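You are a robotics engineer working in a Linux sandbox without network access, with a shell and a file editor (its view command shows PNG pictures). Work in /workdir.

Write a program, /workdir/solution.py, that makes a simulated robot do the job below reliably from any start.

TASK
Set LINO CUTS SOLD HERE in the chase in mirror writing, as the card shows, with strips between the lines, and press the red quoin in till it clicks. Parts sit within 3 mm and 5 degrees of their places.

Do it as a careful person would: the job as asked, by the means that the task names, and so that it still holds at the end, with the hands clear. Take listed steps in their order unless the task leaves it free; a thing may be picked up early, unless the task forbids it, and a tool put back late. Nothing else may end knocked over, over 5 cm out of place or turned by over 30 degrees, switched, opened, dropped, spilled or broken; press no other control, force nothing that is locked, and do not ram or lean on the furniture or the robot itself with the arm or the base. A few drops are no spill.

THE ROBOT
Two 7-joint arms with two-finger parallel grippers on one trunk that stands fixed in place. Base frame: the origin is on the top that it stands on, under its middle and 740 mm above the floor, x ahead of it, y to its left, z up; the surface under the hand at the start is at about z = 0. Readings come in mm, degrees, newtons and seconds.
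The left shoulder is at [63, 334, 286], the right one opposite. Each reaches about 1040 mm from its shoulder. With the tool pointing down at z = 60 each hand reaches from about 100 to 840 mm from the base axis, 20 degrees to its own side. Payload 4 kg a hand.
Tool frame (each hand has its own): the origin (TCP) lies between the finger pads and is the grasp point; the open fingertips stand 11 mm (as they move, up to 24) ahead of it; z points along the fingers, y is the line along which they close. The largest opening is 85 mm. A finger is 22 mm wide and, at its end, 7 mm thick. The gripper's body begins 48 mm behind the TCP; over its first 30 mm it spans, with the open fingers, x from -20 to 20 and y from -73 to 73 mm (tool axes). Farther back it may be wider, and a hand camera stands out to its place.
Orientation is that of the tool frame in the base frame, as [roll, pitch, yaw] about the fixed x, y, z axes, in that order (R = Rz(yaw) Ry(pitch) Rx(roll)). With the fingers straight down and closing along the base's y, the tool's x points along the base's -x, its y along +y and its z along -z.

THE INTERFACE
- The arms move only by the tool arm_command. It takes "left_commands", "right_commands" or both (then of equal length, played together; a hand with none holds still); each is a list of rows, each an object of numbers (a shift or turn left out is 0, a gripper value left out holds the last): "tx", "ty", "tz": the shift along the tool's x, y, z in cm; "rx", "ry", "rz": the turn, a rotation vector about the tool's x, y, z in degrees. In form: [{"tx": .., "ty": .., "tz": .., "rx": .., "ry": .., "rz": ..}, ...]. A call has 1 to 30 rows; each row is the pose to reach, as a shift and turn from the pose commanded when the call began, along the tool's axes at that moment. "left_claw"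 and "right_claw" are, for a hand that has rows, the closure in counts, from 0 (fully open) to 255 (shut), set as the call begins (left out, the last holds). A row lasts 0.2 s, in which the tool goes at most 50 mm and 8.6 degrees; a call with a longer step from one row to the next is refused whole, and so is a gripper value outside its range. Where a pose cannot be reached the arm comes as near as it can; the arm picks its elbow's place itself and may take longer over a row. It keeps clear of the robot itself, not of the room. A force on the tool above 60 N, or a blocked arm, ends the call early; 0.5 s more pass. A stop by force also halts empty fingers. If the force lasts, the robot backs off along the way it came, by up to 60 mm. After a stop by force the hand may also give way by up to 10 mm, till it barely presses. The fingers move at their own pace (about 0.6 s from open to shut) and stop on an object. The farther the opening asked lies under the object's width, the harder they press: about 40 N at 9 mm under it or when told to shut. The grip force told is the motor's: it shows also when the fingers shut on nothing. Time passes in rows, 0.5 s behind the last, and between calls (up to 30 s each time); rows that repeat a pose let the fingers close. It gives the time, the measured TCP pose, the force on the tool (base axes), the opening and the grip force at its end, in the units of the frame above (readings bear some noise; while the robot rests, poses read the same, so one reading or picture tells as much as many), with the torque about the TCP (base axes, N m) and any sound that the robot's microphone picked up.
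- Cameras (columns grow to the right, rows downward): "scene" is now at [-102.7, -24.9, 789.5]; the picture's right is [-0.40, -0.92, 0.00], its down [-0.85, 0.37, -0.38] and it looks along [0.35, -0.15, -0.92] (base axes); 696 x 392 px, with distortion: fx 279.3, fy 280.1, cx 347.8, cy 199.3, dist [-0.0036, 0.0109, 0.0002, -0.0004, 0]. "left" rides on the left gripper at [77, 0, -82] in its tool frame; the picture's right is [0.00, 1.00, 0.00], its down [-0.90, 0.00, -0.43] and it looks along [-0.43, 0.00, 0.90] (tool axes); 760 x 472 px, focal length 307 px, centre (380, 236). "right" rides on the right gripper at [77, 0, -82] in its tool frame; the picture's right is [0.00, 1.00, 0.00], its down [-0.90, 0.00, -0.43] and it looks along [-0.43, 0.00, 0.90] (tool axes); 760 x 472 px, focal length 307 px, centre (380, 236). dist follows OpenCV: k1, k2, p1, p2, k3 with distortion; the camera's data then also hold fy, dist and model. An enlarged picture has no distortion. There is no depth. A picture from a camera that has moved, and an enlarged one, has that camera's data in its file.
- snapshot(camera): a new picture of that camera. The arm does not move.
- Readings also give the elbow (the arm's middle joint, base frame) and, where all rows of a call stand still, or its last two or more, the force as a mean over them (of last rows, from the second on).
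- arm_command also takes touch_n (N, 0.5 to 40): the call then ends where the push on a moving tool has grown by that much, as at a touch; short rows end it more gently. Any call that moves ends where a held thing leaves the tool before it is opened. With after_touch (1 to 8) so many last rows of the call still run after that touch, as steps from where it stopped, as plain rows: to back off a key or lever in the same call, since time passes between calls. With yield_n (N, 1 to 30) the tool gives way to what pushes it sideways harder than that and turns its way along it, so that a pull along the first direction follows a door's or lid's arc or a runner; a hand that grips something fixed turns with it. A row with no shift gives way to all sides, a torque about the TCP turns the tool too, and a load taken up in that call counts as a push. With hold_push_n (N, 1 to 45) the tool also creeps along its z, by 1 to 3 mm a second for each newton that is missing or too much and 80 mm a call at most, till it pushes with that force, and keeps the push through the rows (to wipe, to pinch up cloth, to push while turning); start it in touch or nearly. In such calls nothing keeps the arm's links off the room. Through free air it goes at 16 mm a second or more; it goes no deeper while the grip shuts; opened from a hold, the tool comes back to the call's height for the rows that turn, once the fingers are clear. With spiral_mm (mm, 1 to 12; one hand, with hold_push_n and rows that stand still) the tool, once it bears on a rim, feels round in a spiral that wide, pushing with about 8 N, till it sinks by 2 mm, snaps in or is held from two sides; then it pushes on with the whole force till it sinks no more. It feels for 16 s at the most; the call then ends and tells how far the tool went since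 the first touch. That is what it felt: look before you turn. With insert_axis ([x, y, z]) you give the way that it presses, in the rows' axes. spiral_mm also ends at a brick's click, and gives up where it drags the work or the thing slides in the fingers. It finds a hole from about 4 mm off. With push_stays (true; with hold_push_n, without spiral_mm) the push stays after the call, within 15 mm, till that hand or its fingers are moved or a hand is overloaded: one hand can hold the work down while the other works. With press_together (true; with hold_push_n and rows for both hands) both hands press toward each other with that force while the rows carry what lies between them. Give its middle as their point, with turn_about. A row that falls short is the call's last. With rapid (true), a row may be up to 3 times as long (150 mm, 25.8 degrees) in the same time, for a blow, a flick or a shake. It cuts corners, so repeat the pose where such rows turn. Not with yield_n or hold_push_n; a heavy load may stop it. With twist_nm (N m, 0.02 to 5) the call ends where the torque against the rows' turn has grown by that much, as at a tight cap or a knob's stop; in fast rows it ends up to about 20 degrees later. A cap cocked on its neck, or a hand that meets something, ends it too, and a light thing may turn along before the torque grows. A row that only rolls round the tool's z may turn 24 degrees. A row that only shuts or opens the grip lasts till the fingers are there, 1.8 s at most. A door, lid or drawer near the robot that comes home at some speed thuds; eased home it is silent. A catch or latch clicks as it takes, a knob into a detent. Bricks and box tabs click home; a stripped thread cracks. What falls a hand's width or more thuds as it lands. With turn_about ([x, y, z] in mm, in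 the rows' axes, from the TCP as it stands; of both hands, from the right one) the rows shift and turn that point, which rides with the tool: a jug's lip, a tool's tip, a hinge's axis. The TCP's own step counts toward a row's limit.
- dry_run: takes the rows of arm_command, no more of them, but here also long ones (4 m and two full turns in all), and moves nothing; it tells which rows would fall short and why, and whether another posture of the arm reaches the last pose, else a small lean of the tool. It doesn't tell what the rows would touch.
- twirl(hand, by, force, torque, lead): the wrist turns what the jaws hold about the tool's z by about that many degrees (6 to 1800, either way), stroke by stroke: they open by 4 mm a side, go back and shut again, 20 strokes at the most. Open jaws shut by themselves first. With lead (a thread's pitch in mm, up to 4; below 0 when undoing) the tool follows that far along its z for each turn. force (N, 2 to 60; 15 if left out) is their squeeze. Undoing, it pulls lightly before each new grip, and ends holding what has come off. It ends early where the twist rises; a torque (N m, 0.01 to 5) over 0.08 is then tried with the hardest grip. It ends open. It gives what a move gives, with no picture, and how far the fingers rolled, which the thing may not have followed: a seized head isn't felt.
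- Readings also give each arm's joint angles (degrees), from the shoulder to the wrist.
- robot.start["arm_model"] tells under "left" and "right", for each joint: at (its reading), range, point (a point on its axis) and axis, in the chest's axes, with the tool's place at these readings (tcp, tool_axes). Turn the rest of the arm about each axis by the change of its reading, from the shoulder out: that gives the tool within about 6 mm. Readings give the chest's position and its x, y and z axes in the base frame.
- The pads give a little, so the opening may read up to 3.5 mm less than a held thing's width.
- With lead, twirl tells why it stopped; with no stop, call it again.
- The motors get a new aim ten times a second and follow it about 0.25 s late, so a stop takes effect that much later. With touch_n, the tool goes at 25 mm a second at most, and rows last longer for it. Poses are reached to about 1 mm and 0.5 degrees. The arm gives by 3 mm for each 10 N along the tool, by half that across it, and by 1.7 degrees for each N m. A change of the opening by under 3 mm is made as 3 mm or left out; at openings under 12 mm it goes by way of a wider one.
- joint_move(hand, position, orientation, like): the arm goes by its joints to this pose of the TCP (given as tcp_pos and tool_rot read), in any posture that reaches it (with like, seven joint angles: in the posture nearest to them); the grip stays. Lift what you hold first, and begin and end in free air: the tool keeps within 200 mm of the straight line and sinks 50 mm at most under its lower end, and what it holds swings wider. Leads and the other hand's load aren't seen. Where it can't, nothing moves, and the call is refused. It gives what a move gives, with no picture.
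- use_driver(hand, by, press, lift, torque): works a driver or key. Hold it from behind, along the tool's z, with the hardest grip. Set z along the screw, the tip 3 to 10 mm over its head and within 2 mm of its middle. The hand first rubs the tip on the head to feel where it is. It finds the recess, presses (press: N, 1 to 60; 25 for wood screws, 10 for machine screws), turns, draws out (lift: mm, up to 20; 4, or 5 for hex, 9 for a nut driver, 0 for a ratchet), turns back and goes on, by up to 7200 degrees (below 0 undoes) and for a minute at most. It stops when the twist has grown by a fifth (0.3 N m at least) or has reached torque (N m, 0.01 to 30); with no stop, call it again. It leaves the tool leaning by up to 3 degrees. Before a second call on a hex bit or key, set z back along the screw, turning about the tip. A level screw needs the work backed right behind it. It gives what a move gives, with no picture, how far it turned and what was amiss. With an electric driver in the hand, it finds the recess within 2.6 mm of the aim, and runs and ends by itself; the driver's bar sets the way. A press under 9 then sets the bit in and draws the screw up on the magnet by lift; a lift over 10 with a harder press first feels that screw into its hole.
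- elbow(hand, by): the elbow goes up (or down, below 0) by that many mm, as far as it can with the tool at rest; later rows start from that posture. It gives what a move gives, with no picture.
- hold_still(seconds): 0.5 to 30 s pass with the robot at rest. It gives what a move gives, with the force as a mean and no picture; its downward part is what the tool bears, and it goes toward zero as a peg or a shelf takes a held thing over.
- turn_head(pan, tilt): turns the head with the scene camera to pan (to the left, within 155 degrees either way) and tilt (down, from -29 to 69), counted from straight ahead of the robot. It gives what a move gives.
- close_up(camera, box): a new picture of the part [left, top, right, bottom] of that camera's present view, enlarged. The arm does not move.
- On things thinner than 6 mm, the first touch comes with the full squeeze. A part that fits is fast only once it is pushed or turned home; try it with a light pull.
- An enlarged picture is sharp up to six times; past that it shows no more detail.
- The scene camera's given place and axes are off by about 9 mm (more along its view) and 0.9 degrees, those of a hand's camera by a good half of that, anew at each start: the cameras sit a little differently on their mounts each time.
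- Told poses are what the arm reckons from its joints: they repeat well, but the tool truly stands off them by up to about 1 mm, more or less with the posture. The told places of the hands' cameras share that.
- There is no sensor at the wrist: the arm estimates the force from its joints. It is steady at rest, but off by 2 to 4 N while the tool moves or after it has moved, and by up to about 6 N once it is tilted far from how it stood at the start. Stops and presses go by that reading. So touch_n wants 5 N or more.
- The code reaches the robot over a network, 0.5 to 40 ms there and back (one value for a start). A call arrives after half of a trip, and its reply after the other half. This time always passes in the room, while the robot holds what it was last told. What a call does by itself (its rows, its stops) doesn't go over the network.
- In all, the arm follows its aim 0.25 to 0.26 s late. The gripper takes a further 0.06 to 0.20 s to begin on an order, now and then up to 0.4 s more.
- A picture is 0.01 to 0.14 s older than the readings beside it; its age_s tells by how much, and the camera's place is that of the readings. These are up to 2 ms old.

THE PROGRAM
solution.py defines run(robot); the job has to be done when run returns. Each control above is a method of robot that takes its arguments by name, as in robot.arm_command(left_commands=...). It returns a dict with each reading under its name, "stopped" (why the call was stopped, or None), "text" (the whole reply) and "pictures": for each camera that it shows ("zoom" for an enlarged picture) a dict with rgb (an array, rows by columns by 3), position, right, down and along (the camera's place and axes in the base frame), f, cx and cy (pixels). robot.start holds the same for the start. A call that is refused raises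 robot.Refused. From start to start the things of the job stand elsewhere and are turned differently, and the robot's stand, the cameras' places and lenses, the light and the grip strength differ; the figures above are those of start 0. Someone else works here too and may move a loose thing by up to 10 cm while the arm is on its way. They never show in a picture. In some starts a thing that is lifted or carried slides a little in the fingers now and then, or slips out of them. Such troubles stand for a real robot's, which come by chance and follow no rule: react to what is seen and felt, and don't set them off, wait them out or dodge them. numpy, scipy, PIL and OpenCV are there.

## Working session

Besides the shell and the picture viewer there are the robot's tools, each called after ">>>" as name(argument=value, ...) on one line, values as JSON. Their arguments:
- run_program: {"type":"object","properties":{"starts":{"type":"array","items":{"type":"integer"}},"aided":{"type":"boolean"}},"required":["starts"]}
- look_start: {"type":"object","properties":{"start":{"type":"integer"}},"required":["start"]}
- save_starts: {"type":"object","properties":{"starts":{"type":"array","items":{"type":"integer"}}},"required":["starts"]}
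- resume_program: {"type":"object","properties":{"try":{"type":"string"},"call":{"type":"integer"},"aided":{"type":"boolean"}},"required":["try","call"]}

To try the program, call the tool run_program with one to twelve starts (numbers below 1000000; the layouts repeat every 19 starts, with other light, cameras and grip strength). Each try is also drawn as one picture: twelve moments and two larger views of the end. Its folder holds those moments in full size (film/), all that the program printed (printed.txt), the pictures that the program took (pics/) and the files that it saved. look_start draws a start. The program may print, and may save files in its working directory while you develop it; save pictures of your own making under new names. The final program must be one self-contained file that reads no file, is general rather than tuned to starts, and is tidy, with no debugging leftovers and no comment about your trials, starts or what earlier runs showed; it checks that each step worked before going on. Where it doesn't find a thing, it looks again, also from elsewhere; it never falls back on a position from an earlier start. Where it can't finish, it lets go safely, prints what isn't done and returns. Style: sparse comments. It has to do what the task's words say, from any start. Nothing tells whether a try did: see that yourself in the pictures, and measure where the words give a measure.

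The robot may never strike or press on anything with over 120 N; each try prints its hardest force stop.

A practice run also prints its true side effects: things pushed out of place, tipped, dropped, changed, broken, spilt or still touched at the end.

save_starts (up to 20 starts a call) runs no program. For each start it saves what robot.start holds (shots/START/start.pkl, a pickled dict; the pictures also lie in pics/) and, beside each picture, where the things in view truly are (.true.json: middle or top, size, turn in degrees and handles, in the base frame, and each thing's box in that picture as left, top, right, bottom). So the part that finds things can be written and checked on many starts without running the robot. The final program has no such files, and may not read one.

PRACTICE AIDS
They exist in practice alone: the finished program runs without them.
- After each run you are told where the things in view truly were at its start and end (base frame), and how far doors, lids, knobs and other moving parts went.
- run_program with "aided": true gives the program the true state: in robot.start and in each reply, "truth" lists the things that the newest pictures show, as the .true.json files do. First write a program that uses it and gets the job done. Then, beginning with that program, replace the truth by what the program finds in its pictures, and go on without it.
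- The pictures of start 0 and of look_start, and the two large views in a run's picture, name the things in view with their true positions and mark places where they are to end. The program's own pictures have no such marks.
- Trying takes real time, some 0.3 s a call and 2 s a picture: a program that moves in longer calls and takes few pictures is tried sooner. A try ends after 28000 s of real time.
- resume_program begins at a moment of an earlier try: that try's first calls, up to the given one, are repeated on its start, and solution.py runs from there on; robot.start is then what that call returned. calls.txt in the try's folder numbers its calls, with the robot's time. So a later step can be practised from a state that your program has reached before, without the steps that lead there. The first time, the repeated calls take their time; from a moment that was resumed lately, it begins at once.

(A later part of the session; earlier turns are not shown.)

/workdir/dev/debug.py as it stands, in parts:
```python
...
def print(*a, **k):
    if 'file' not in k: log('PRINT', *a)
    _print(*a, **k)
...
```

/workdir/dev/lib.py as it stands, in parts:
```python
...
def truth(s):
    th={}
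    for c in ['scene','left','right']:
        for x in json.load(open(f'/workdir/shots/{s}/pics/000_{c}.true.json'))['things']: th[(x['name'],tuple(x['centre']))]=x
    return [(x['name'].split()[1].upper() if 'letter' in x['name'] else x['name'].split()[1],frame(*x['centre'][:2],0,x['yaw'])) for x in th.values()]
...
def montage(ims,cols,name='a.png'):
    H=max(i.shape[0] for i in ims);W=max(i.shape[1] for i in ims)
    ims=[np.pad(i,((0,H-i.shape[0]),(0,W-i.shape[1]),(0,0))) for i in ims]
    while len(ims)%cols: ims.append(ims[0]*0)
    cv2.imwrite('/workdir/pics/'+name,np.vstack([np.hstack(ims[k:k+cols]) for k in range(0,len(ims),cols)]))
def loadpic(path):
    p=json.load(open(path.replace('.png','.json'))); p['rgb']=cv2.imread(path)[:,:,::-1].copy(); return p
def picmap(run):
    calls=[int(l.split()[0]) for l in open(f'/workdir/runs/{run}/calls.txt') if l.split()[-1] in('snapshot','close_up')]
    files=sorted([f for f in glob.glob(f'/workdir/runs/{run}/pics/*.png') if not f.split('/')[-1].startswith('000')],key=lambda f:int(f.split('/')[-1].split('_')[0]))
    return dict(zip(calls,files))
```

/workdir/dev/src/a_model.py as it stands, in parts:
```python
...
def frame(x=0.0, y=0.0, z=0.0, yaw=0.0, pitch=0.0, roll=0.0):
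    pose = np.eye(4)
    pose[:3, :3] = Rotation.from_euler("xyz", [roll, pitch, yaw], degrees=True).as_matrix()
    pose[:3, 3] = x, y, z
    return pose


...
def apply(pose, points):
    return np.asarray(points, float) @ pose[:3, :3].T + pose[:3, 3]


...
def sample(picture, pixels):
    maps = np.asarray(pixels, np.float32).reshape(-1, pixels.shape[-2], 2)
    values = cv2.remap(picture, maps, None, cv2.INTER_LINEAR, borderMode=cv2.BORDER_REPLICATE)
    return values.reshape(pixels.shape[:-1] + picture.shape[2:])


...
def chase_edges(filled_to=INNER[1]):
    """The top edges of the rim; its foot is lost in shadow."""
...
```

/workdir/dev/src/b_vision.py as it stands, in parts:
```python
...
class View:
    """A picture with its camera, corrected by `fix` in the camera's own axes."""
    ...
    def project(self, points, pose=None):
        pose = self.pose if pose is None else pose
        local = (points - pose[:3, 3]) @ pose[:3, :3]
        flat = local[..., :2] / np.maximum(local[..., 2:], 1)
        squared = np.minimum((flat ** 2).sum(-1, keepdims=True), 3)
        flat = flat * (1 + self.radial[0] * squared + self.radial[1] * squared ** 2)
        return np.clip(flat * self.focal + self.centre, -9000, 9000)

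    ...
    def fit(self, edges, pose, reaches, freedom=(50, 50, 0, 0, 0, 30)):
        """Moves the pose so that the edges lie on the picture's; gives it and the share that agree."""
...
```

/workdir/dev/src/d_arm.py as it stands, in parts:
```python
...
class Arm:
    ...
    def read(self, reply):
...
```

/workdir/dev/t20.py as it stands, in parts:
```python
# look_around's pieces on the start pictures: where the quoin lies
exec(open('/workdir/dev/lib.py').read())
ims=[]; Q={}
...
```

>>> run_program(starts=[0,1,2,3,7,9,13,17])

```text
start 0: the program ran to its end; ended at 856 s after 503 calls; force stops 0; side effects: none; picture: runs/016_start0/film.png
truly, at the start (base frame, mm): type chase middle [247.0, -77.0, 9.0], turned -95.0 degrees; letter l block middle [176.0, -346.0, 12.0], turned -63.0 degrees; letter i block middle [137.0, -196.0, 12.0], turned 11.0 degrees; letter n block middle [124.0, 182.0, 12.0], turned -32.0 degrees; letter o block middle [290.0, -315.0, 12.0], turned -100.0 degrees; spacing strip middle [322.0, 67.0, 6.0], turned 34.0 degrees; letter c block middle [187.0, 132.0, 12.0], turned -141.0 degrees; letter u block middle [247.0, 195.0, 12.0], turned 163.0 degrees; letter t block middle [353.0, -313.0, 12.0], turned -9.0 degrees; letter s block middle [300.0, 253.0, 12.0], turned -160.0 degrees; spacing strip middle [381.0, 151.0, 6.0], turned -170.0 degrees; letter s block middle [178.0, 75.0, 12.0], turned -136.0 degrees; letter o block middle [488.0, -319.0, 12.0], turned 8.0 degrees; letter l block middle [243.0, -437.0, 12.0], turned 101.0 degrees; letter d block middle [314.0, -370.0, 12.0], turned -176.0 degrees; spacing strip middle [391.0, -228.0, 6.0], turned -62.0 degrees
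truly, at the end (base frame, mm): type chase middle [247.0, -77.0, 9.0], turned -95.0 degrees; letter l block middle [308.0, -121.0, 18.0], turned -95.0 degrees; letter i block middle [309.0, -101.0, 18.0], turned -95.0 degrees; letter n block middle [311.0, -77.0, 18.0], turned 85.0 degrees; letter o block middle [314.0, -46.0, 18.0], turned 85.0 degrees; spacing strip middle [242.0, -77.0, 12.0], turned -95.0 degrees; letter c block middle [262.0, -116.0, 18.0], turned -95.0 degrees; letter u block middle [264.0, -90.0, 18.0], turned -95.0 degrees; letter t block middle [266.0, -63.0, 18.0], turned -95.0 degrees; letter s block middle [216.0, -113.0, 18.0], turned 85.0 degrees; spacing strip middle [196.0, -73.0, 12.0], turned 85.0 degrees; letter s block middle [268.0, -40.0, 18.0], turned 85.0 degrees; letter o block middle [218.0, -89.0, 18.0], turned -95.0 degrees; letter l block middle [220.0, -63.0, 18.0], turned -95.0 degrees; letter d block middle [222.0, -38.0, 18.0], turned -95.0 degrees; spacing strip middle [288.0, -81.0, 12.0], turned -95.0 degrees
Done: the lines are set and the quoin has clicked in.
calls 503, 772 s

start 1: the program ran to its end; ended at 959 s after 542 calls; force stops 0; side effects: none; picture: runs/016_start1/film.png
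truly, at the start (base frame, mm): type chase middle [323.0, 96.0, 9.0], turned 91.0 degrees; letter l block middle [227.0, 324.0, 12.0], turned 35.0 degrees; letter i block middle [433.0, -51.0, 12.0], turned -5.0 degrees; letter n block middle [425.0, 336.0, 12.0], turned 13.0 degrees; letter o block middle [212.0, -244.0, 12.0], turned 71.0 degrees; spacing strip middle [347.0, 273.0, 6.0], turned -112.0 degrees; letter c block middle [65.0, 203.0, 12.0], turned 103.0 degrees; letter u block middle [425.0, 419.0, 12.0], turned 140.0 degrees; letter t block middle [160.0, 127.0, 12.0], turned -85.0 degrees; letter s block middle [148.0, 226.0, 12.0], turned 73.0 degrees; spacing strip middle [355.0, 432.0, 6.0], turned -75.0 degrees; letter s block middle [197.0, -3.0, 12.0], turned -165.0 degrees; letter o block middle [145.0, -20.0, 12.0], turned -158.0 degrees; letter l block middle [458.0, -120.0, 12.0], turned -24.0 degrees; letter d block middle [435.0, -210.0, 12.0], turned -37.0 degrees; spacing strip middle [335.0, -63.0, 6.0], turned -100.0 degrees
truly, at the end (base frame, mm): type chase middle [323.0, 96.0, 9.0], turned 91.0 degrees; letter l block middle [258.0, 133.0, 18.0], turned 91.0 degrees; letter i block middle [258.0, 113.0, 18.0], turned -89.0 degrees; letter n block middle [258.0, 88.0, 18.0], turned 91.0 degrees; letter o block middle [259.0, 58.0, 18.0], turned 91.0 degrees; spacing strip middle [327.0, 96.0, 12.0], turned -89.0 degrees; letter c block middle [304.0, 133.0, 18.0], turned 91.0 degrees; letter u block middle [304.0, 106.0, 18.0], turned 91.0 degrees; letter t block middle [305.0, 80.0, 18.0], turned 91.0 degrees; letter s block middle [350.0, 136.0, 18.0], turned 91.0 degrees; spacing strip middle [373.0, 97.0, 12.0], turned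 -89.0 degrees; letter s block middle [305.0, 56.0, 18.0], turned 91.0 degrees; letter o block middle [350.0, 111.0, 18.0], turned -89.0 degrees; letter l block middle [351.0, 85.0, 18.0], turned 91.0 degrees; letter d block middle [351.0, 59.0, 18.0], turned 91.0 degrees; spacing strip middle [281.0, 95.0, 12.0], turned -89.0 degrees
Done: the lines are set and the quoin has clicked in.
calls 542, 788 s

start 2: the program ran to its end; ended at 1000 s after 601 calls; force stops 0; side effects: none; picture: runs/016_start2/film.png
truly, at the start (base frame, mm): type chase middle [507.0, 3.0, 9.0], turned -1.0 degrees; letter l block middle [632.0, 167.0, 12.0], turned 145.0 degrees; letter i block middle [713.0, -114.0, 12.0], turned -79.0 degrees; letter n block middle [344.0, -52.0, 12.0], turned -114.0 degrees; letter o block middle [734.0, -189.0, 12.0], turned 120.0 degrees; spacing strip middle [367.0, 68.0, 6.0], turned 11.0 degrees; letter c block middle [371.0, 144.0, 12.0], turned 125.0 degrees; letter u block middle [366.0, 9.0, 12.0], turned 147.0 degrees; letter t block middle [662.0, -155.0, 12.0], turned -171.0 degrees; letter s block middle [270.0, -6.0, 12.0], turned 120.0 degrees; spacing strip middle [156.0, 107.0, 6.0], turned 136.0 degrees; letter s block middle [238.0, -74.0, 12.0], turned -12.0 degrees; letter o block middle [892.0, 84.0, 12.0], turned 157.0 degrees; letter l block middle [788.0, 1.0, 12.0], turned 15.0 degrees; letter d block middle [644.0, 24.0, 12.0], turned 34.0 degrees; spacing strip middle [647.0, 91.0, 6.0], turned 19.0 degrees
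truly, at the end (base frame, mm): type chase middle [507.0, 3.0, 9.0], turned -1.0 degrees; letter l block middle [547.0, 66.0, 18.0], turned -1.0 degrees; letter i block middle [527.0, 67.0, 18.0], turned 179.0 degrees; letter n block middle [502.0, 67.0, 18.0], turned 179.0 degrees; letter o block middle [472.0, 68.0, 18.0], turned -1.0 degrees; spacing strip middle [508.0, 44.0, 12.0], turned 179.0 degrees; letter c block middle [545.0, 20.0, 18.0], turned -1.0 degrees; letter u block middle [519.0, 21.0, 18.0], turned -1.0 degrees; letter t block middle [492.0, 21.0, 18.0], turned -1.0 degrees; letter s block middle [468.0, 22.0, 18.0], turned 179.0 degrees; spacing strip middle [507.0, -2.0, 12.0], turned -1.0 degrees; letter s block middle [546.0, -26.0, 18.0], turned 179.0 degrees; letter o block middle [521.0, -25.0, 18.0], turned -1.0 degrees; letter l block middle [495.0, -25.0, 18.0], turned -1.0 degrees; letter d block middle [470.0, -24.0, 18.0], turned -1.0 degrees; spacing strip middle [506.0, -48.0, 12.0], turned -1.0 degrees
Done: the lines are set and the quoin has clicked in.
calls 601, 845 s

start 3: the program ran to its end; ended at 1089 s after 619 calls; force stops 0; side effects: none; picture: runs/016_start3/film.png
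truly, at the start (base frame, mm): type chase middle [329.0, -248.0, 9.0], turned -90.0 degrees; letter n block middle [147.0, -66.0, 12.0], turned 152.0 degrees; letter o block middle [435.0, -381.0, 12.0], turned -89.0 degrees; spacing strip middle [420.0, -92.0, 6.0], turned 97.0 degrees; letter c block middle [331.0, -117.0, 12.0], turned 22.0 degrees; letter u block middle [176.0, 75.0, 12.0], turned -164.0 degrees; letter t block middle [88.0, -618.0, 12.0], turned 79.0 degrees; letter s block middle [186.0, 6.0, 12.0], turned -165.0 degrees; spacing strip middle [376.0, 38.0, 6.0], turned -120.0 degrees; letter s block middle [113.0, -178.0, 12.0], turned -134.0 degrees; letter o block middle [244.0, -430.0, 12.0], turned -86.0 degrees; letter d block middle [347.0, -506.0, 12.0], turned -78.0 degrees; spacing strip middle [287.0, -353.0, 6.0], turned -163.0 degrees; letter h block middle [149.0, -283.0, 12.0], turned -88.0 degrees; letter r block middle [252.0, -82.0, 12.0], turned -62.0 degrees; letter e block middle [459.0, 98.0, 12.0], turned -126.0 degrees
truly, at the end (base frame, mm): type chase middle [329.0, -248.0, 9.0], turned -90.0 degrees; letter l block middle [301.0, -236.0, 18.0], turned -90.0 degrees; letter i block middle [393.0, -266.0, 18.0], turned 90.0 degrees; letter n block middle [393.0, -242.0, 18.0], turned -90.0 degrees; letter o block middle [393.0, -212.0, 18.0], turned 90.0 degrees; spacing strip middle [370.0, -248.0, 12.0], turned 90.0 degrees; letter c block middle [348.0, -285.0, 18.0], turned -90.0 degrees; letter u block middle [347.0, -259.0, 18.0], turned -90.0 degrees; letter t block middle [347.0, -232.0, 18.0], turned -90.0 degrees; letter s block middle [347.0, -208.0, 18.0], turned -90.0 degrees; spacing strip middle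 [324.0, -248.0, 12.0], turned 90.0 degrees; letter s block middle [302.0, -287.0, 18.0], turned 90.0 degrees; letter o block middle [301.0, -262.0, 18.0], turned -90.0 degrees; letter l block middle [394.0, -286.0, 18.0], turned -90.0 degrees; letter d block middle [301.0, -211.0, 18.0], turned -90.0 degrees; spacing strip middle [278.0, -248.0, 12.0], turned 90.0 degrees
Trying again: the chase is not where it was.
Done: the lines are set and the quoin has clicked in.
calls 619, 888 s

start 7: the program ran to its end; ended at 1045 s after 597 calls; force stops 0; side effects: none; picture: runs/016_start7/film.png
truly, at the start (base frame, mm): type chase middle [253.0, 98.0, 9.0], turned -78.0 degrees; letter l block middle [238.0, -163.0, 12.0], turned -136.0 degrees; letter i block middle [424.0, -273.0, 12.0], turned 108.0 degrees; letter n block middle [324.0, 426.0, 12.0], turned 88.0 degrees; letter o block middle [180.0, -72.0, 12.0], turned -166.0 degrees; spacing strip middle [433.0, 179.0, 6.0], turned -99.0 degrees; letter c block middle [459.0, 272.0, 12.0], turned -162.0 degrees; letter u block middle [169.0, 296.0, 12.0], turned -116.0 degrees; letter t block middle [380.0, -166.0, 12.0], turned 132.0 degrees; letter s block middle [285.0, 247.0, 12.0], turned -130.0 degrees; spacing strip middle [382.0, 413.0, 6.0], turned -71.0 degrees; letter s block middle [225.0, 342.0, 12.0], turned -12.0 degrees; letter o block middle [53.0, -167.0, 12.0], turned 123.0 degrees; letter l block middle [351.0, 260.0, 12.0], turned -104.0 degrees; letter d block middle [116.0, -101.0, 12.0], turned -128.0 degrees; spacing strip middle [428.0, 0.0, 6.0], turned -92.0 degrees
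truly, at the end (base frame, mm): type chase middle [253.0, 98.0, 9.0], turned -78.0 degrees; letter l block middle [223.0, 104.0, 18.0], turned -78.0 degrees; letter i block middle [320.0, 94.0, 18.0], turned -78.0 degrees; letter n block middle [315.0, 117.0, 18.0], turned -78.0 degrees; letter o block middle [308.0, 147.0, 18.0], turned 102.0 degrees; spacing strip middle [248.0, 97.0, 12.0], turned -78.0 degrees; letter c block middle [279.0, 65.0, 18.0], turned -78.0 degrees; letter u block middle [273.0, 91.0, 18.0], turned -78.0 degrees; letter t block middle [268.0, 117.0, 18.0], turned -78.0 degrees; letter s block middle [263.0, 140.0, 18.0], turned 102.0 degrees; spacing strip middle [203.0, 87.0, 12.0], turned 102.0 degrees; letter s block middle [234.0, 54.0, 18.0], turned -78.0 degrees; letter o block middle [229.0, 78.0, 18.0], turned -78.0 degrees; letter l block middle [324.0, 74.0, 18.0], turned -78.0 degrees; letter d block middle [218.0, 129.0, 18.0], turned -78.0 degrees; spacing strip middle [293.0, 107.0, 12.0], turned 102.0 degrees
Done: the lines are set and the quoin has clicked in.
calls 597, 874 s

start 9: the program ran to its end; ended at 996 s after 585 calls; force stops 0; side effects: none; picture: runs/016_start9/film.png
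truly, at the start (base frame, mm): type chase middle [496.0, 29.0, 9.0], turned 10.0 degrees; letter l block middle [569.0, -186.0, 12.0], turned 107.0 degrees; letter i block middle [715.0, 83.0, 12.0], turned -42.0 degrees; letter n block middle [326.0, -132.0, 12.0], turned -122.0 degrees; letter o block middle [917.0, 71.0, 12.0], turned -129.0 degrees; spacing strip middle [340.0, 65.0, 6.0], turned -7.0 degrees; letter c block middle [279.0, 228.0, 12.0], turned -105.0 degrees; letter u block middle [290.0, 134.0, 12.0], turned 136.0 degrees; letter t block middle [808.0, -107.0, 12.0], turned -39.0 degrees; letter s block middle [123.0, 48.0, 12.0], turned -132.0 degrees; spacing strip middle [162.0, 93.0, 6.0], turned 1.0 degrees; letter s block middle [298.0, -39.0, 12.0], turned 113.0 degrees; letter o block middle [660.0, 60.0, 12.0], turned -180.0 degrees; letter l block middle [640.0, -161.0, 12.0], turned 149.0 degrees; letter d block middle [728.0, -88.0, 12.0], turned 61.0 degrees; spacing strip middle [681.0, -11.0, 6.0], turned 34.0 degrees
truly, at the end (base frame, mm): type chase middle [496.0, 29.0, 9.0], turned 10.0 degrees; letter l block middle [523.0, 99.0, 18.0], turned 10.0 degrees; letter i block middle [503.0, 95.0, 18.0], turned -170.0 degrees; letter n block middle [480.0, 91.0, 18.0], turned -170.0 degrees; letter o block middle [515.0, 4.0, 18.0], turned -170.0 degrees; spacing strip middle [489.0, 69.0, 12.0], turned -170.0 degrees; letter c block middle [530.0, 53.0, 18.0], turned 10.0 degrees; letter u block middle [504.0, 49.0, 18.0], turned 10.0 degrees; letter t block middle [478.0, 44.0, 18.0], turned 10.0 degrees; letter s block middle [540.0, 8.0, 18.0], turned -170.0 degrees; spacing strip middle [497.0, 24.0, 12.0], turned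 10.0 degrees; letter s block middle [455.0, 40.0, 18.0], turned -170.0 degrees; letter o block middle [450.0, 86.0, 18.0], turned -170.0 degrees; letter l block middle [490.0, -1.0, 18.0], turned 10.0 degrees; letter d block middle [465.0, -5.0, 18.0], turned 10.0 degrees; spacing strip middle [505.0, -21.0, 12.0], turned 10.0 degrees
Trying again: the E slipped out of the fingers.
Done: the lines are set and the quoin has clicked in.
calls 585, 848 s

start 13: the program ran to its end; ended at 898 s after 582 calls; force stops 0; side effects: none; picture: runs/016_start13/film.png
truly, at the start (base frame, mm): type chase middle [444.0, -205.0, 9.0], turned -42.0 degrees; letter l block middle [217.0, -173.0, 12.0], turned -28.0 degrees; letter i block middle [600.0, -241.0, 12.0], turned 96.0 degrees; letter n block middle [205.0, -44.0, 12.0], turned -153.0 degrees; letter o block middle [401.0, -525.0, 12.0], turned -80.0 degrees; spacing strip middle [291.0, -46.0, 6.0], turned -41.0 degrees; letter c block middle [198.0, -355.0, 12.0], turned 169.0 degrees; letter u block middle [293.0, 38.0, 12.0], turned -3.0 degrees; letter t block middle [466.0, -333.0, 12.0], turned -63.0 degrees; letter s block middle [362.0, -107.0, 12.0], turned 15.0 degrees; spacing strip middle [261.0, 109.0, 6.0], turned -169.0 degrees; letter s block middle [276.0, -353.0, 12.0], turned -32.0 degrees; letter o block middle [684.0, -566.0, 12.0], turned -132.0 degrees; letter l block middle [595.0, -592.0, 12.0], turned -78.0 degrees; letter d block middle [513.0, -517.0, 12.0], turned 50.0 degrees; spacing strip middle [583.0, -300.0, 6.0], turned -43.0 degrees
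truly, at the end (base frame, mm): type chase middle [444.0, -205.0, 9.0], turned -42.0 degrees; letter l block middle [417.0, -218.0, 18.0], turned -42.0 degrees; letter i block middle [500.0, -169.0, 18.0], turned -42.0 degrees; letter n block middle [482.0, -153.0, 18.0], turned 138.0 degrees; letter o block middle [460.0, -133.0, 18.0], turned 138.0 degrees; spacing strip middle [411.0, -243.0, 12.0], turned -42.0 degrees; letter c block middle [484.0, -216.0, 18.0], turned -42.0 degrees; letter u block middle [465.0, -199.0, 18.0], turned -42.0 degrees; letter t block middle [445.0, -181.0, 18.0], turned -42.0 degrees; letter s block middle [427.0, -165.0, 18.0], turned 138.0 degrees; spacing strip middle [441.0, -209.0, 12.0], turned 138.0 degrees; letter s block middle [455.0, -252.0, 18.0], turned -42.0 degrees; letter o block middle [436.0, -235.0, 18.0], turned 138.0 degrees; letter l block middle [515.0, -182.0, 18.0], turned -42.0 degrees; letter d block middle [398.0, -201.0, 18.0], turned -42.0 degrees; spacing strip middle [472.0, -174.0, 12.0], turned 138.0 degrees
Trying again: the O does not sit well in the fingers.
Done: the lines are set and the quoin has clicked in.
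calls 582, 769 s

start 17: the program ran to its end; ended at 947 s after 551 calls; force stops 0; side effects: none; picture: runs/016_start17/film.png
truly, at the start (base frame, mm): type chase middle [500.0, 16.0, 9.0], turned 0.0 degrees; letter l block middle [734.0, 116.0, 12.0], turned 24.0 degrees; letter i block middle [816.0, -104.0, 12.0], turned 167.0 degrees; letter n block middle [237.0, 188.0, 12.0], turned -61.0 degrees; letter o block middle [628.0, -135.0, 12.0], turned -157.0 degrees; spacing strip middle [363.0, 97.0, 6.0], turned 10.0 degrees; letter c block middle [322.0, -243.0, 12.0], turned 109.0 degrees; letter u block middle [156.0, -78.0, 12.0], turned -80.0 degrees; letter t block middle [933.0, -63.0, 12.0], turned 95.0 degrees; letter s block middle [252.0, 111.0, 12.0], turned 151.0 degrees; spacing strip middle [246.0, -26.0, 6.0], turned -69.0 degrees; letter s block middle [507.0, -205.0, 12.0], turned 21.0 degrees; letter o block middle [681.0, -36.0, 12.0], turned -80.0 degrees; letter l block middle [344.0, -161.0, 12.0], turned 46.0 degrees; letter d block middle [747.0, -63.0, 12.0], turned -102.0 degrees; spacing strip middle [630.0, 58.0, 6.0], turned -31.0 degrees
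truly, at the end (base frame, mm): type chase middle [500.0, 16.0, 9.0], turned 0.0 degrees; letter l block middle [488.0, -11.0, 18.0], turned 0.0 degrees; letter i block middle [519.0, 81.0, 18.0], turned 0.0 degrees; letter n block middle [495.0, 81.0, 18.0], turned 180.0 degrees; letter o block middle [464.0, 81.0, 18.0], turned 180.0 degrees; spacing strip middle [501.0, 58.0, 12.0], turned 0.0 degrees; letter c block middle [538.0, 35.0, 18.0], turned 0.0 degrees; letter u block middle [512.0, 35.0, 18.0], turned 0.0 degrees; letter t block middle [485.0, 35.0, 18.0], turned 0.0 degrees; letter s block middle [540.0, -11.0, 18.0], turned 0.0 degrees; spacing strip middle [501.0, 12.0, 12.0], turned 180.0 degrees; letter s block middle [462.0, 35.0, 18.0], turned 0.0 degrees; letter o block middle [515.0, -11.0, 18.0], turned 180.0 degrees; letter l block middle [539.0, 81.0, 18.0], turned 0.0 degrees; letter d block middle [463.0, -11.0, 18.0], turned 0.0 degrees; spacing strip middle [501.0, -34.0, 12.0], turned 180.0 degrees
Trying again: the fingers did not close squarely on the N.
Not done: no hand can get at the quoin. Not in place: quoin.
calls 551, 774 s
```

View /workdir/runs/016_start17/film.png

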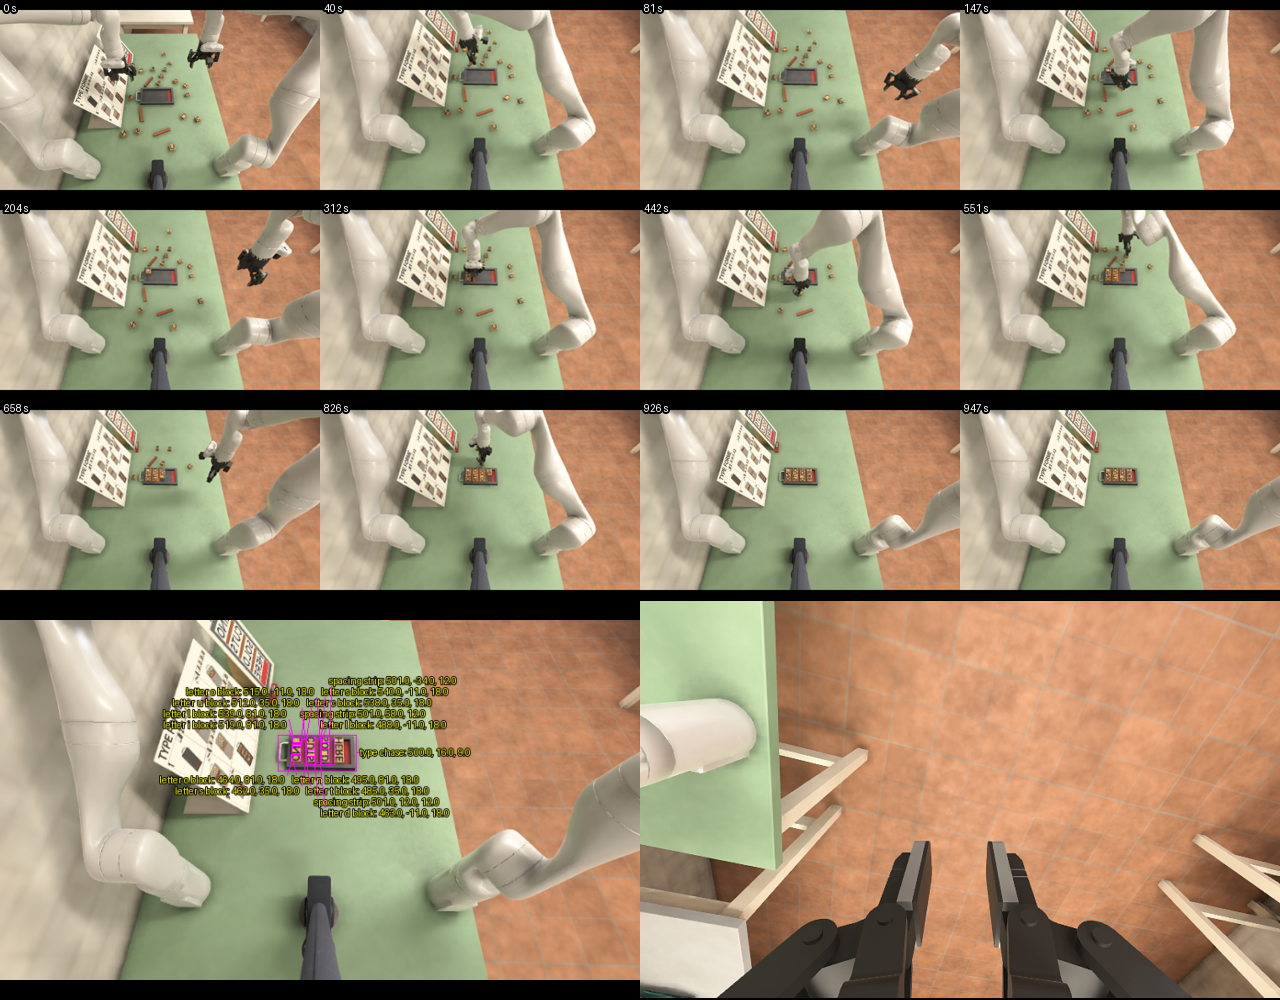

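```bash
cd /workdir; cp -r dev/src dev/src_016; cat > dev/ends.py <<'E'
# last hand view of each try, rectified over the chase
exec(open('/workdir/dev/lib.py').read())
import re
ims=[]
for run in sorted(sum([glob.glob(f'/workdir/runs/{a}*') for a in sys.argv[1:]],[])):
    s=int(run.split('start')[1])%19; ch=[x for k,x in truth(s) if k=='chase'][0]@frame(y=-16.3)
    files=sorted([f for f in glob.glob(f'{run}/pics/*.png') if 'zoom' not in f and 'scene' not in f],key=lambda f:int(f.split('/')[-1].split('_')[0]))
    p=loadpic(files[-1]); v=View(p,np.zeros(6),1); c,sh=v.fit(chase_edges(-60),ch,(15,9,5,3,1.5),(50,50,5,1,1,30))
    x,y=np.meshgrid(np.arange(-75,75,.5),np.arange(120,-120,-.5))
    im=sample(v.rgb,v.project(apply(c,np.dstack([x,y,0*x+26])))).astype(np.uint8)[:,:,::-1].copy()
    cv2.putText(im,run.split('/')[-1],(4,14),0,0.5,(0,255,255),1); ims.append(im)
montage(ims,min(6,len(ims)))
E
python3 dev/ends.py 016; grep -E "PRINT|heard|stopped|identify_stray|take_stock|joint_move|fetch|put_down|search" runs/016_start17/log.txt | cut -c1-220 | tail -40; grep get_bear runs/016_start17/log.txt; grep look_around runs/016_start17/log.txt | tail -1
```

```text
[80 103s] put_down 
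[87 112s] put_down -> [375.   0.   0. 150.] slant 0
[113 143s] PRINT Trying again: the fingers did not close squarely on the N.
[113 143s] take_stock 
[124 155s] identify_stray wood [257. -66.  12.]
[124 155s] identify_stray wood [227.  12.  12.]
[124 155s] identify_stray wood [662.  39.  12.]
[124 155s] identify_stray wood [587.  81.  12.]
[124 155s] identify_stray wood [317.  90.  12.]
[124 155s] identify_stray wood [368. 105.  12.]
[124 155s] identify_stray wood [404. 108.  12.]
[124 155s] identify_stray strip [761. 177.  12.]
[124 155s] identify_stray strip [806. 180.  12.]
[129 161s] identify_stray wood [263. -30.  12.]
[129 161s] take_stock -> done 2
[129 161s] fetch N
[138 176s] put_down 
[144 185s] put_down -> [375.   0.   0.  30.] slant 0
[148 189s] identify_stray wood [263. -24.  12.]
[239 301s] fetch T
[252 320s] put_down 
[261 335s] put_down -> [ 375.    0.    0. -120.] slant 0
[351 455s] fetch L
[363 474s] put_down 
[370 484s] put_down -> [375.   0.   0. 120.] slant 0
[390 511s] fetch D
[403 531s] put_down 
[410 542s] put_down -> [375.   0.   0.  90.] slant 0
[442 595s]     r 19 {'touch_n': 12} [498.2, -52.8, 39.0] [180.0, 0.2, -0.3] F [-1.7, -1.0, 1.5] gap 16.0 q [ 45  47  21  91 -22  46 -15] {'stopped': "stopped in row 19 (right hand): the force on the tool changed by as mu
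[497 685s] fetch E
[510 705s] put_down 
[516 715s] put_down -> [375.   0.   0. 180.] slant 0
[534 748s] fetch quoin
[539 755s] fetch quoin
[545 766s] identify_stray quoin [803. 180.  12.]
[545 766s] identify_stray -> quoin [851.2 224.   11.   -2. ] slant 90
[545 766s] fetch quoin
[549 772s] fetch quoin
[550 773s] fetch quoin
[551 774s] PRINT Not done: no hand can get at the quoin. Not in place: quoin.
[0 0s] get_bearings 
[43 55s] get_bearings -> scene [-1.01  0.47  5.32 -0.79 -0.1  -1.15] boards {'sheet': array([488., 216.,   0.,   0.]), 'card': array([886., 194.,   0.,  -1.])} wall [ -4.  456.2   0.    0.5]
[545 766s] look_around -> 1 quoin(851,224,-2,z11,s90) unclear []
```

View /workdir/pics/a.png

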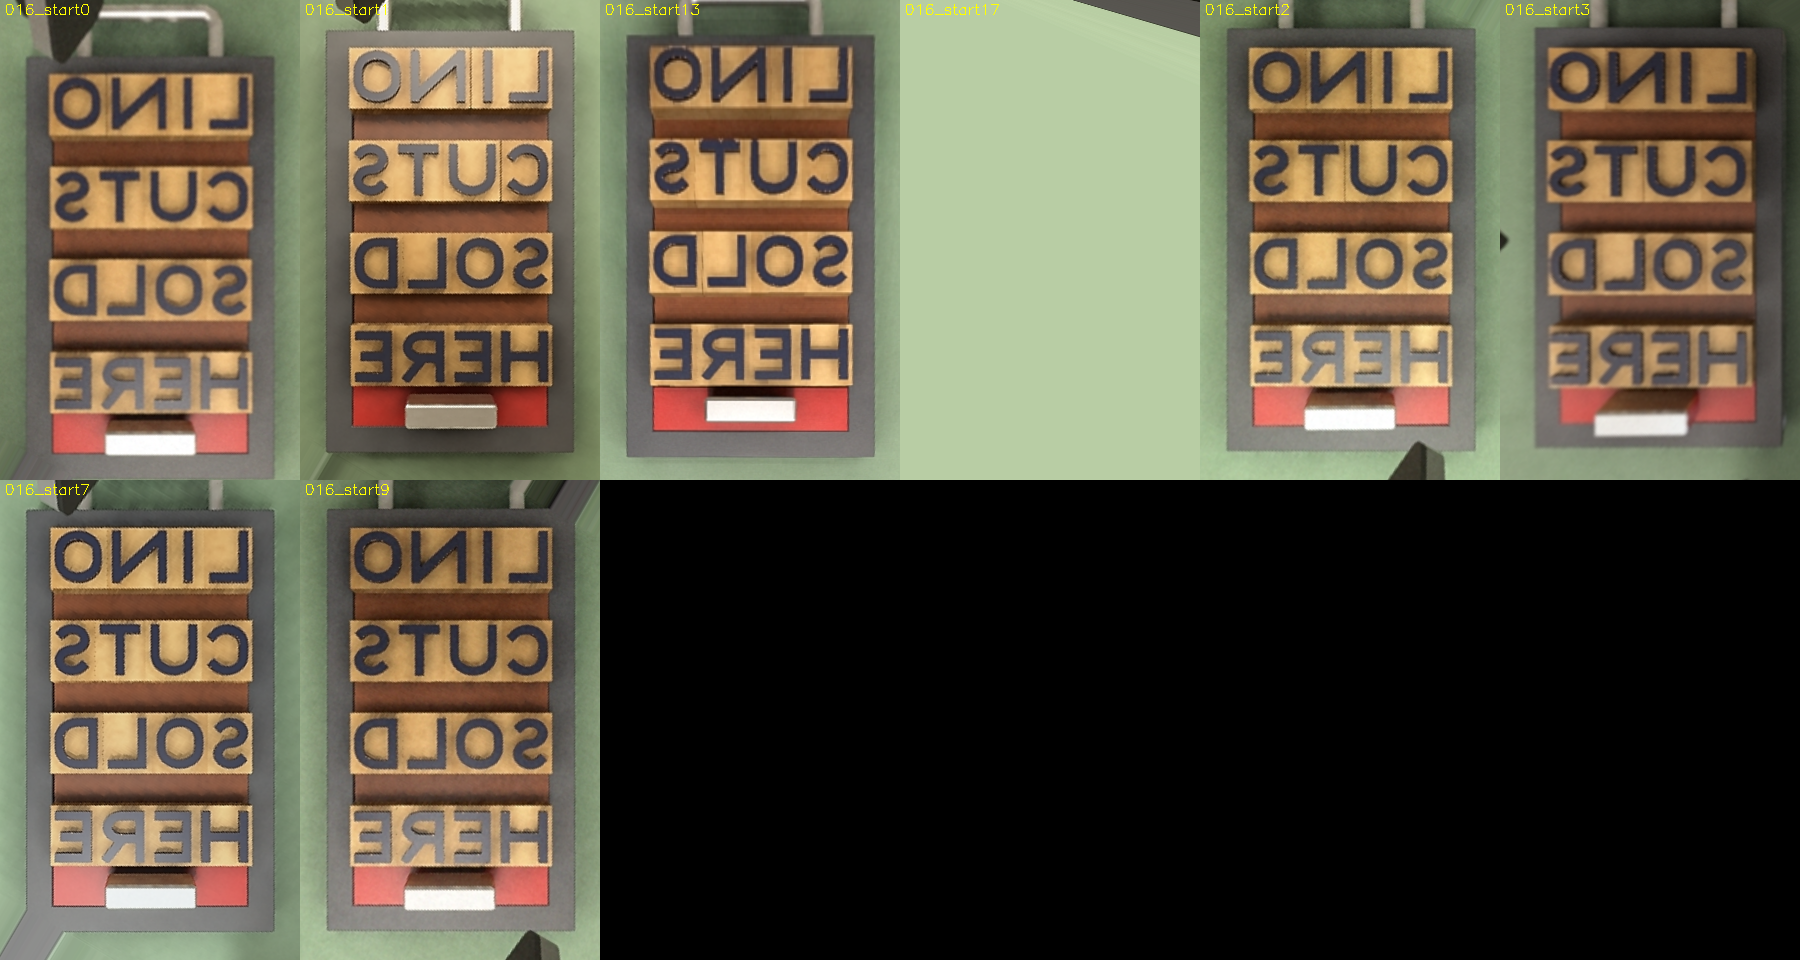

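```bash
cd /workdir; awk -F'[][ ]' '$2>=530' runs/016_start17/log.txt | cut -c1-230; awk -F'[][ ]' '$2>=104 && $2<=114' runs/016_start17/log.txt | cut -c1-230;  grep look_around runs/016_start17/log.txt | head -4; cat dev/p.py; python3 - <<'E'
exec(open('/workdir/dev/lib.py').read())
print({k:v.split('/')[-1] for k,v in picmap('016_start17').items() if k>530 or 104<k<114})
E
```

```text
[530 734s]     r 3  [456.1, -59.4, 66.3] [179.8, 0.2, -0.1] F [0.4, -0.1, 1.4] gap 30.0 q [ 48  41  22  98 -20  45 -16] 
[531 743s]     r 20 {'touch_n': 12} [459.5, -56.8, 43.2] [179.9, 0.3, -0.1] F [-4.2, -1.1, 3.8] gap 30.0 q [ 47  44  21  98 -22  42 -16] 
[532 746s]     r 3 {'right_claw': 142} [459.2, -56.9, 43.2] [179.9, 0.3, -0.1] F [-0.9, 0.5, 0.2] gap 38.0 q [ 48  44  21  98 -22  42 -16] 
[533 747s]     r 3  [459.8, -56.3, 64.4] [179.9, 0.2, -0.1] F [0.8, -0.1, 1.0] gap 38.0 q [ 48  42  22  98 -20  45 -17] 
[534 747s]   SET E [-0.93 -0.64 -0.21] 0.93 
[534 748s] fetch quoin
[535 748s]     r 3  [460.2, -56.7, 78.0] [180.0, 0.1, -0.1] F [-0.8, 0.3, 0.8] gap 38.0 q [ 48  40  22  97 -20  46 -17] 
[536 750s]     r 13  [299.9, -414.6, 241.7] [180.0, 0.1, 8.0] F [0.6, -0.2, 1.3] gap 38.0 q [ 20  -4  37 123   3  61  24] 
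[537 752s]     r 12  [164.2, -717.0, 379.1] [-180.0, -0.3, 15.2] F [-0.5, 0.9, 1.4] gap 38.0 q [-27  19  69  81 -18  92 110] 
[538 753s]     elbow [-62  12  17  80  -4  88  94] [164.4, -716.5, 379.5] 
[539 755s] fetch quoin
[540 757s] approach right quoin [773.8 183.4   0.    4. ] tool [ 755.  182.   35. -176.    3.  -50.] open 26
[541 760s]     r 17 {'right_claw': 178} [468.1, -254.6, 223.0] [177.5, -25.7, 10.1] F [0.4, 1.2, 0.5] gap 26.0 q [ -6   7 -21 124  16  25 -18] 
[542 763s]     r 17 {'right_claw': 178} [755.4, 181.3, 77.3] [-179.8, -49.9, 3.8] F [-1.6, 0.5, 1.1] gap 26.0 q [ 54  71  19  48  35  31 -75] 
[543 764s] look_around right
[545 766s] identify_stray quoin [803. 180.  12.]
[545 766s] identify_stray -> quoin [851.2 224.   11.   -2. ] slant 90
[545 766s] look_around -> 1 quoin(851,224,-2,z11,s90) unclear []
[545 766s] approach -> False [773.8 183.4   0.    4. ]
[545 766s] fetch quoin
[546 766s]     r 2  [755.2, 182.3, 79.6] [-179.8, -49.9, 3.9] F [0.6, 0.2, 0.6] gap 26.0 q [ 54  71  19  48  35  31 -74] 
[547 769s]     r 17  [449.1, -280.8, 234.5] [177.5, -24.1, 10.5] F [-0.2, 1.5, 1.9] gap 26.0 q [-13   3 -22 124   6  29  -3] 
[548 771s]     r 17  [161.6, -715.7, 380.4] [179.8, -0.2, 14.9] F [0.7, 0.0, 1.4] gap 26.0 q [-54  12  27  81  -6  89  96] 
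[549 772s] fetch quoin
[550 773s] fetch quoin
[551 774s] empty_hand 
[551 774s] PRINT Not done: no hand can get at the quoin. Not in place: quoin.
[104 134s]     r 3  [513.0, 80.1, 65.6] [180.0, -0.2, -179.8] F [-0.5, 1.0, 1.2] gap 38.0 q [ 38  54  -8  66   8  60 133] 
[105 134s]   SET I [ 0.25 -1.51 -0.15] 1.0 
[105 134s] approach right N [236.6 189.8   0.  119.3] tool [237. 190.  37. 119.  -0.   0.] open 54
[106 136s]     r 18 {'right_claw': 94} [366.5, 137.7, 72.6] [-180.0, -0.2, 52.4] F [-0.1, -0.7, 1.6] gap 54.0 q [ 70  49  25  81 -23  55  13] 
[107 138s]     r 17 {'right_claw': 94} [236.3, 189.3, 78.3] [-179.8, 0.0, -60.5] F [0.5, 0.4, 2.1] gap 54.0 q [ 99  54  52  84 -45  64 -98] 
[108 139s]     elbow [  84   47   24   83  -21   54 -116] [236.6, 189.3, 78.3] 
[109 140s] approach -> True [235.7 188.9   0.  119.5]
[110 141s]     r 3  [235.7, 188.1, 64.4] [-179.8, 0.0, -60.4] F [-0.4, 0.9, 1.1] gap 54.0 q [  84   48   23   84  -22   52 -115] 
[111 142s]     r 8 {'touch_n': 8} [235.5, 188.4, 36.0] [-179.8, 0.0, -60.4] F [-0.2, 0.0, 1.5] gap 54.0 q [  84   50   22   85  -22   49 -114] 
[112 143s]     r 3 {'right_claw': 201} [235.5, 188.4, 36.0] [-179.8, 0.0, -60.4] F [0.0, 0.0, 1.4] gap 18.0 q [  84   50   22   85  -22   49 -114] 
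[113 143s]     r 3 {'right_claw': 94} [235.5, 188.4, 36.0] [-179.8, 0.0, -60.4] F [-0.3, 0.0, 1.2] gap 54.0 q [  84   50   22   85  -22   49 -114] 
[113 143s] PRINT Trying again: the fingers did not close squarely on the N.
[113 143s] take_stock 
[113 143s] empty_hand 
[114 144s]     r 5  [235.6, 188.8, 75.6] [-179.7, 0.0, -60.4] F [-0.2, -0.1, 0.3] gap 54.0 q [  84   47   24   84  -21   54 -116] 
[43 55s] look_around scene
[53 66s] look_around -> 20 C(323,-244,109) S(508,-205,21) H(588,-201,45) L(345,-161,46) O(630,-134,24) I(817,-102,168) U(155,-79,-79) D(749,-61,-102) T(934,-61,96) O(682,-35,100) R(613,-11,-119) E(753,29,-91) S(252,112,151) L(735,118,24) E(487,176,76) N(237,190,119) strip(246,-27,111) strip(630,60,149) strip(363,98,10) quoin(784,194,-150,z11,s90) unclear [[257.0, -66.0], [227.0, 12.0], [662.0, 39.0], [587.0, 81.0], [317.0, 90.0], [359.0, 105.0], [404.0, 105.0], [761.0, 177.0], [806.0, 180.0], [518.0, -84.0]]
[118 151s] look_around scene
[124 155s] look_around -> 18 C(322,-244,108) S(507,-204,21) H(588,-201,45) O(630,-134,24) U(153,-78,-80) D(746,-63,-102) T(933,-62,95) O(682,-35,100) R(613,-11,-119) E(753,29,-91) S(251,111,151) L(735,118,24) E(487,176,76) strip(244,-26,112) strip(630,60,149) strip(363,98,10) quoin(784,194,-150,z11,s90) N(164,148,126) unclear [[257.0, -66.0], [227.0, 12.0], [662.0, 39.0], [587.0, 81.0], [317.0, 90.0], [368.0, 105.0], [404.0, 108.0], [761.0, 177.0], [806.0, 180.0]]
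exec(open('/workdir/dev/lib.py').read())
# usage: p.py cols scale run:call,call,...  (nearest picture at or after the call)
ims=[]
for a in sys.argv[3:]:
    run,cs=a.split(':'); run=glob.glob(f'/workdir/runs/{run.replace("/","_start")}')[0].split('/')[-1]; M=picmap(run)
    for c in cs.split(','):
        c=min(k for k in M if k>=int(c)); im=cv2.imread(M[c]); s=float(sys.argv[2])*760/im.shape[1]; im=cv2.resize(im,None,fx=s,fy=s,interpolation=cv2.INTER_AREA if s<1 else cv2.INTER_CUBIC)
        cv2.putText(im,f'{run} {c} {M[c].split("/")[-1][:-4]}',(4,14),0,0.45,(0,255,255),1); ims.append(im)
montage(ims,int(sys.argv[1]))
{105: '128_right.png', 109: '133_right.png', 534: '586_right.png', 539: '591_scene.png', 540: '592_scene.png', 543: '595_right.png', 544: '596_right.png', 545: '597_zoom.png', 549: '601_scene.png', 550: '602_scene.png', 551: '603_scene.png'}
```

```bash
cd /workdir; python3 dev/p.py 2 1 016/17:543,545,109,53,119,120
```

```text
(no output)
```

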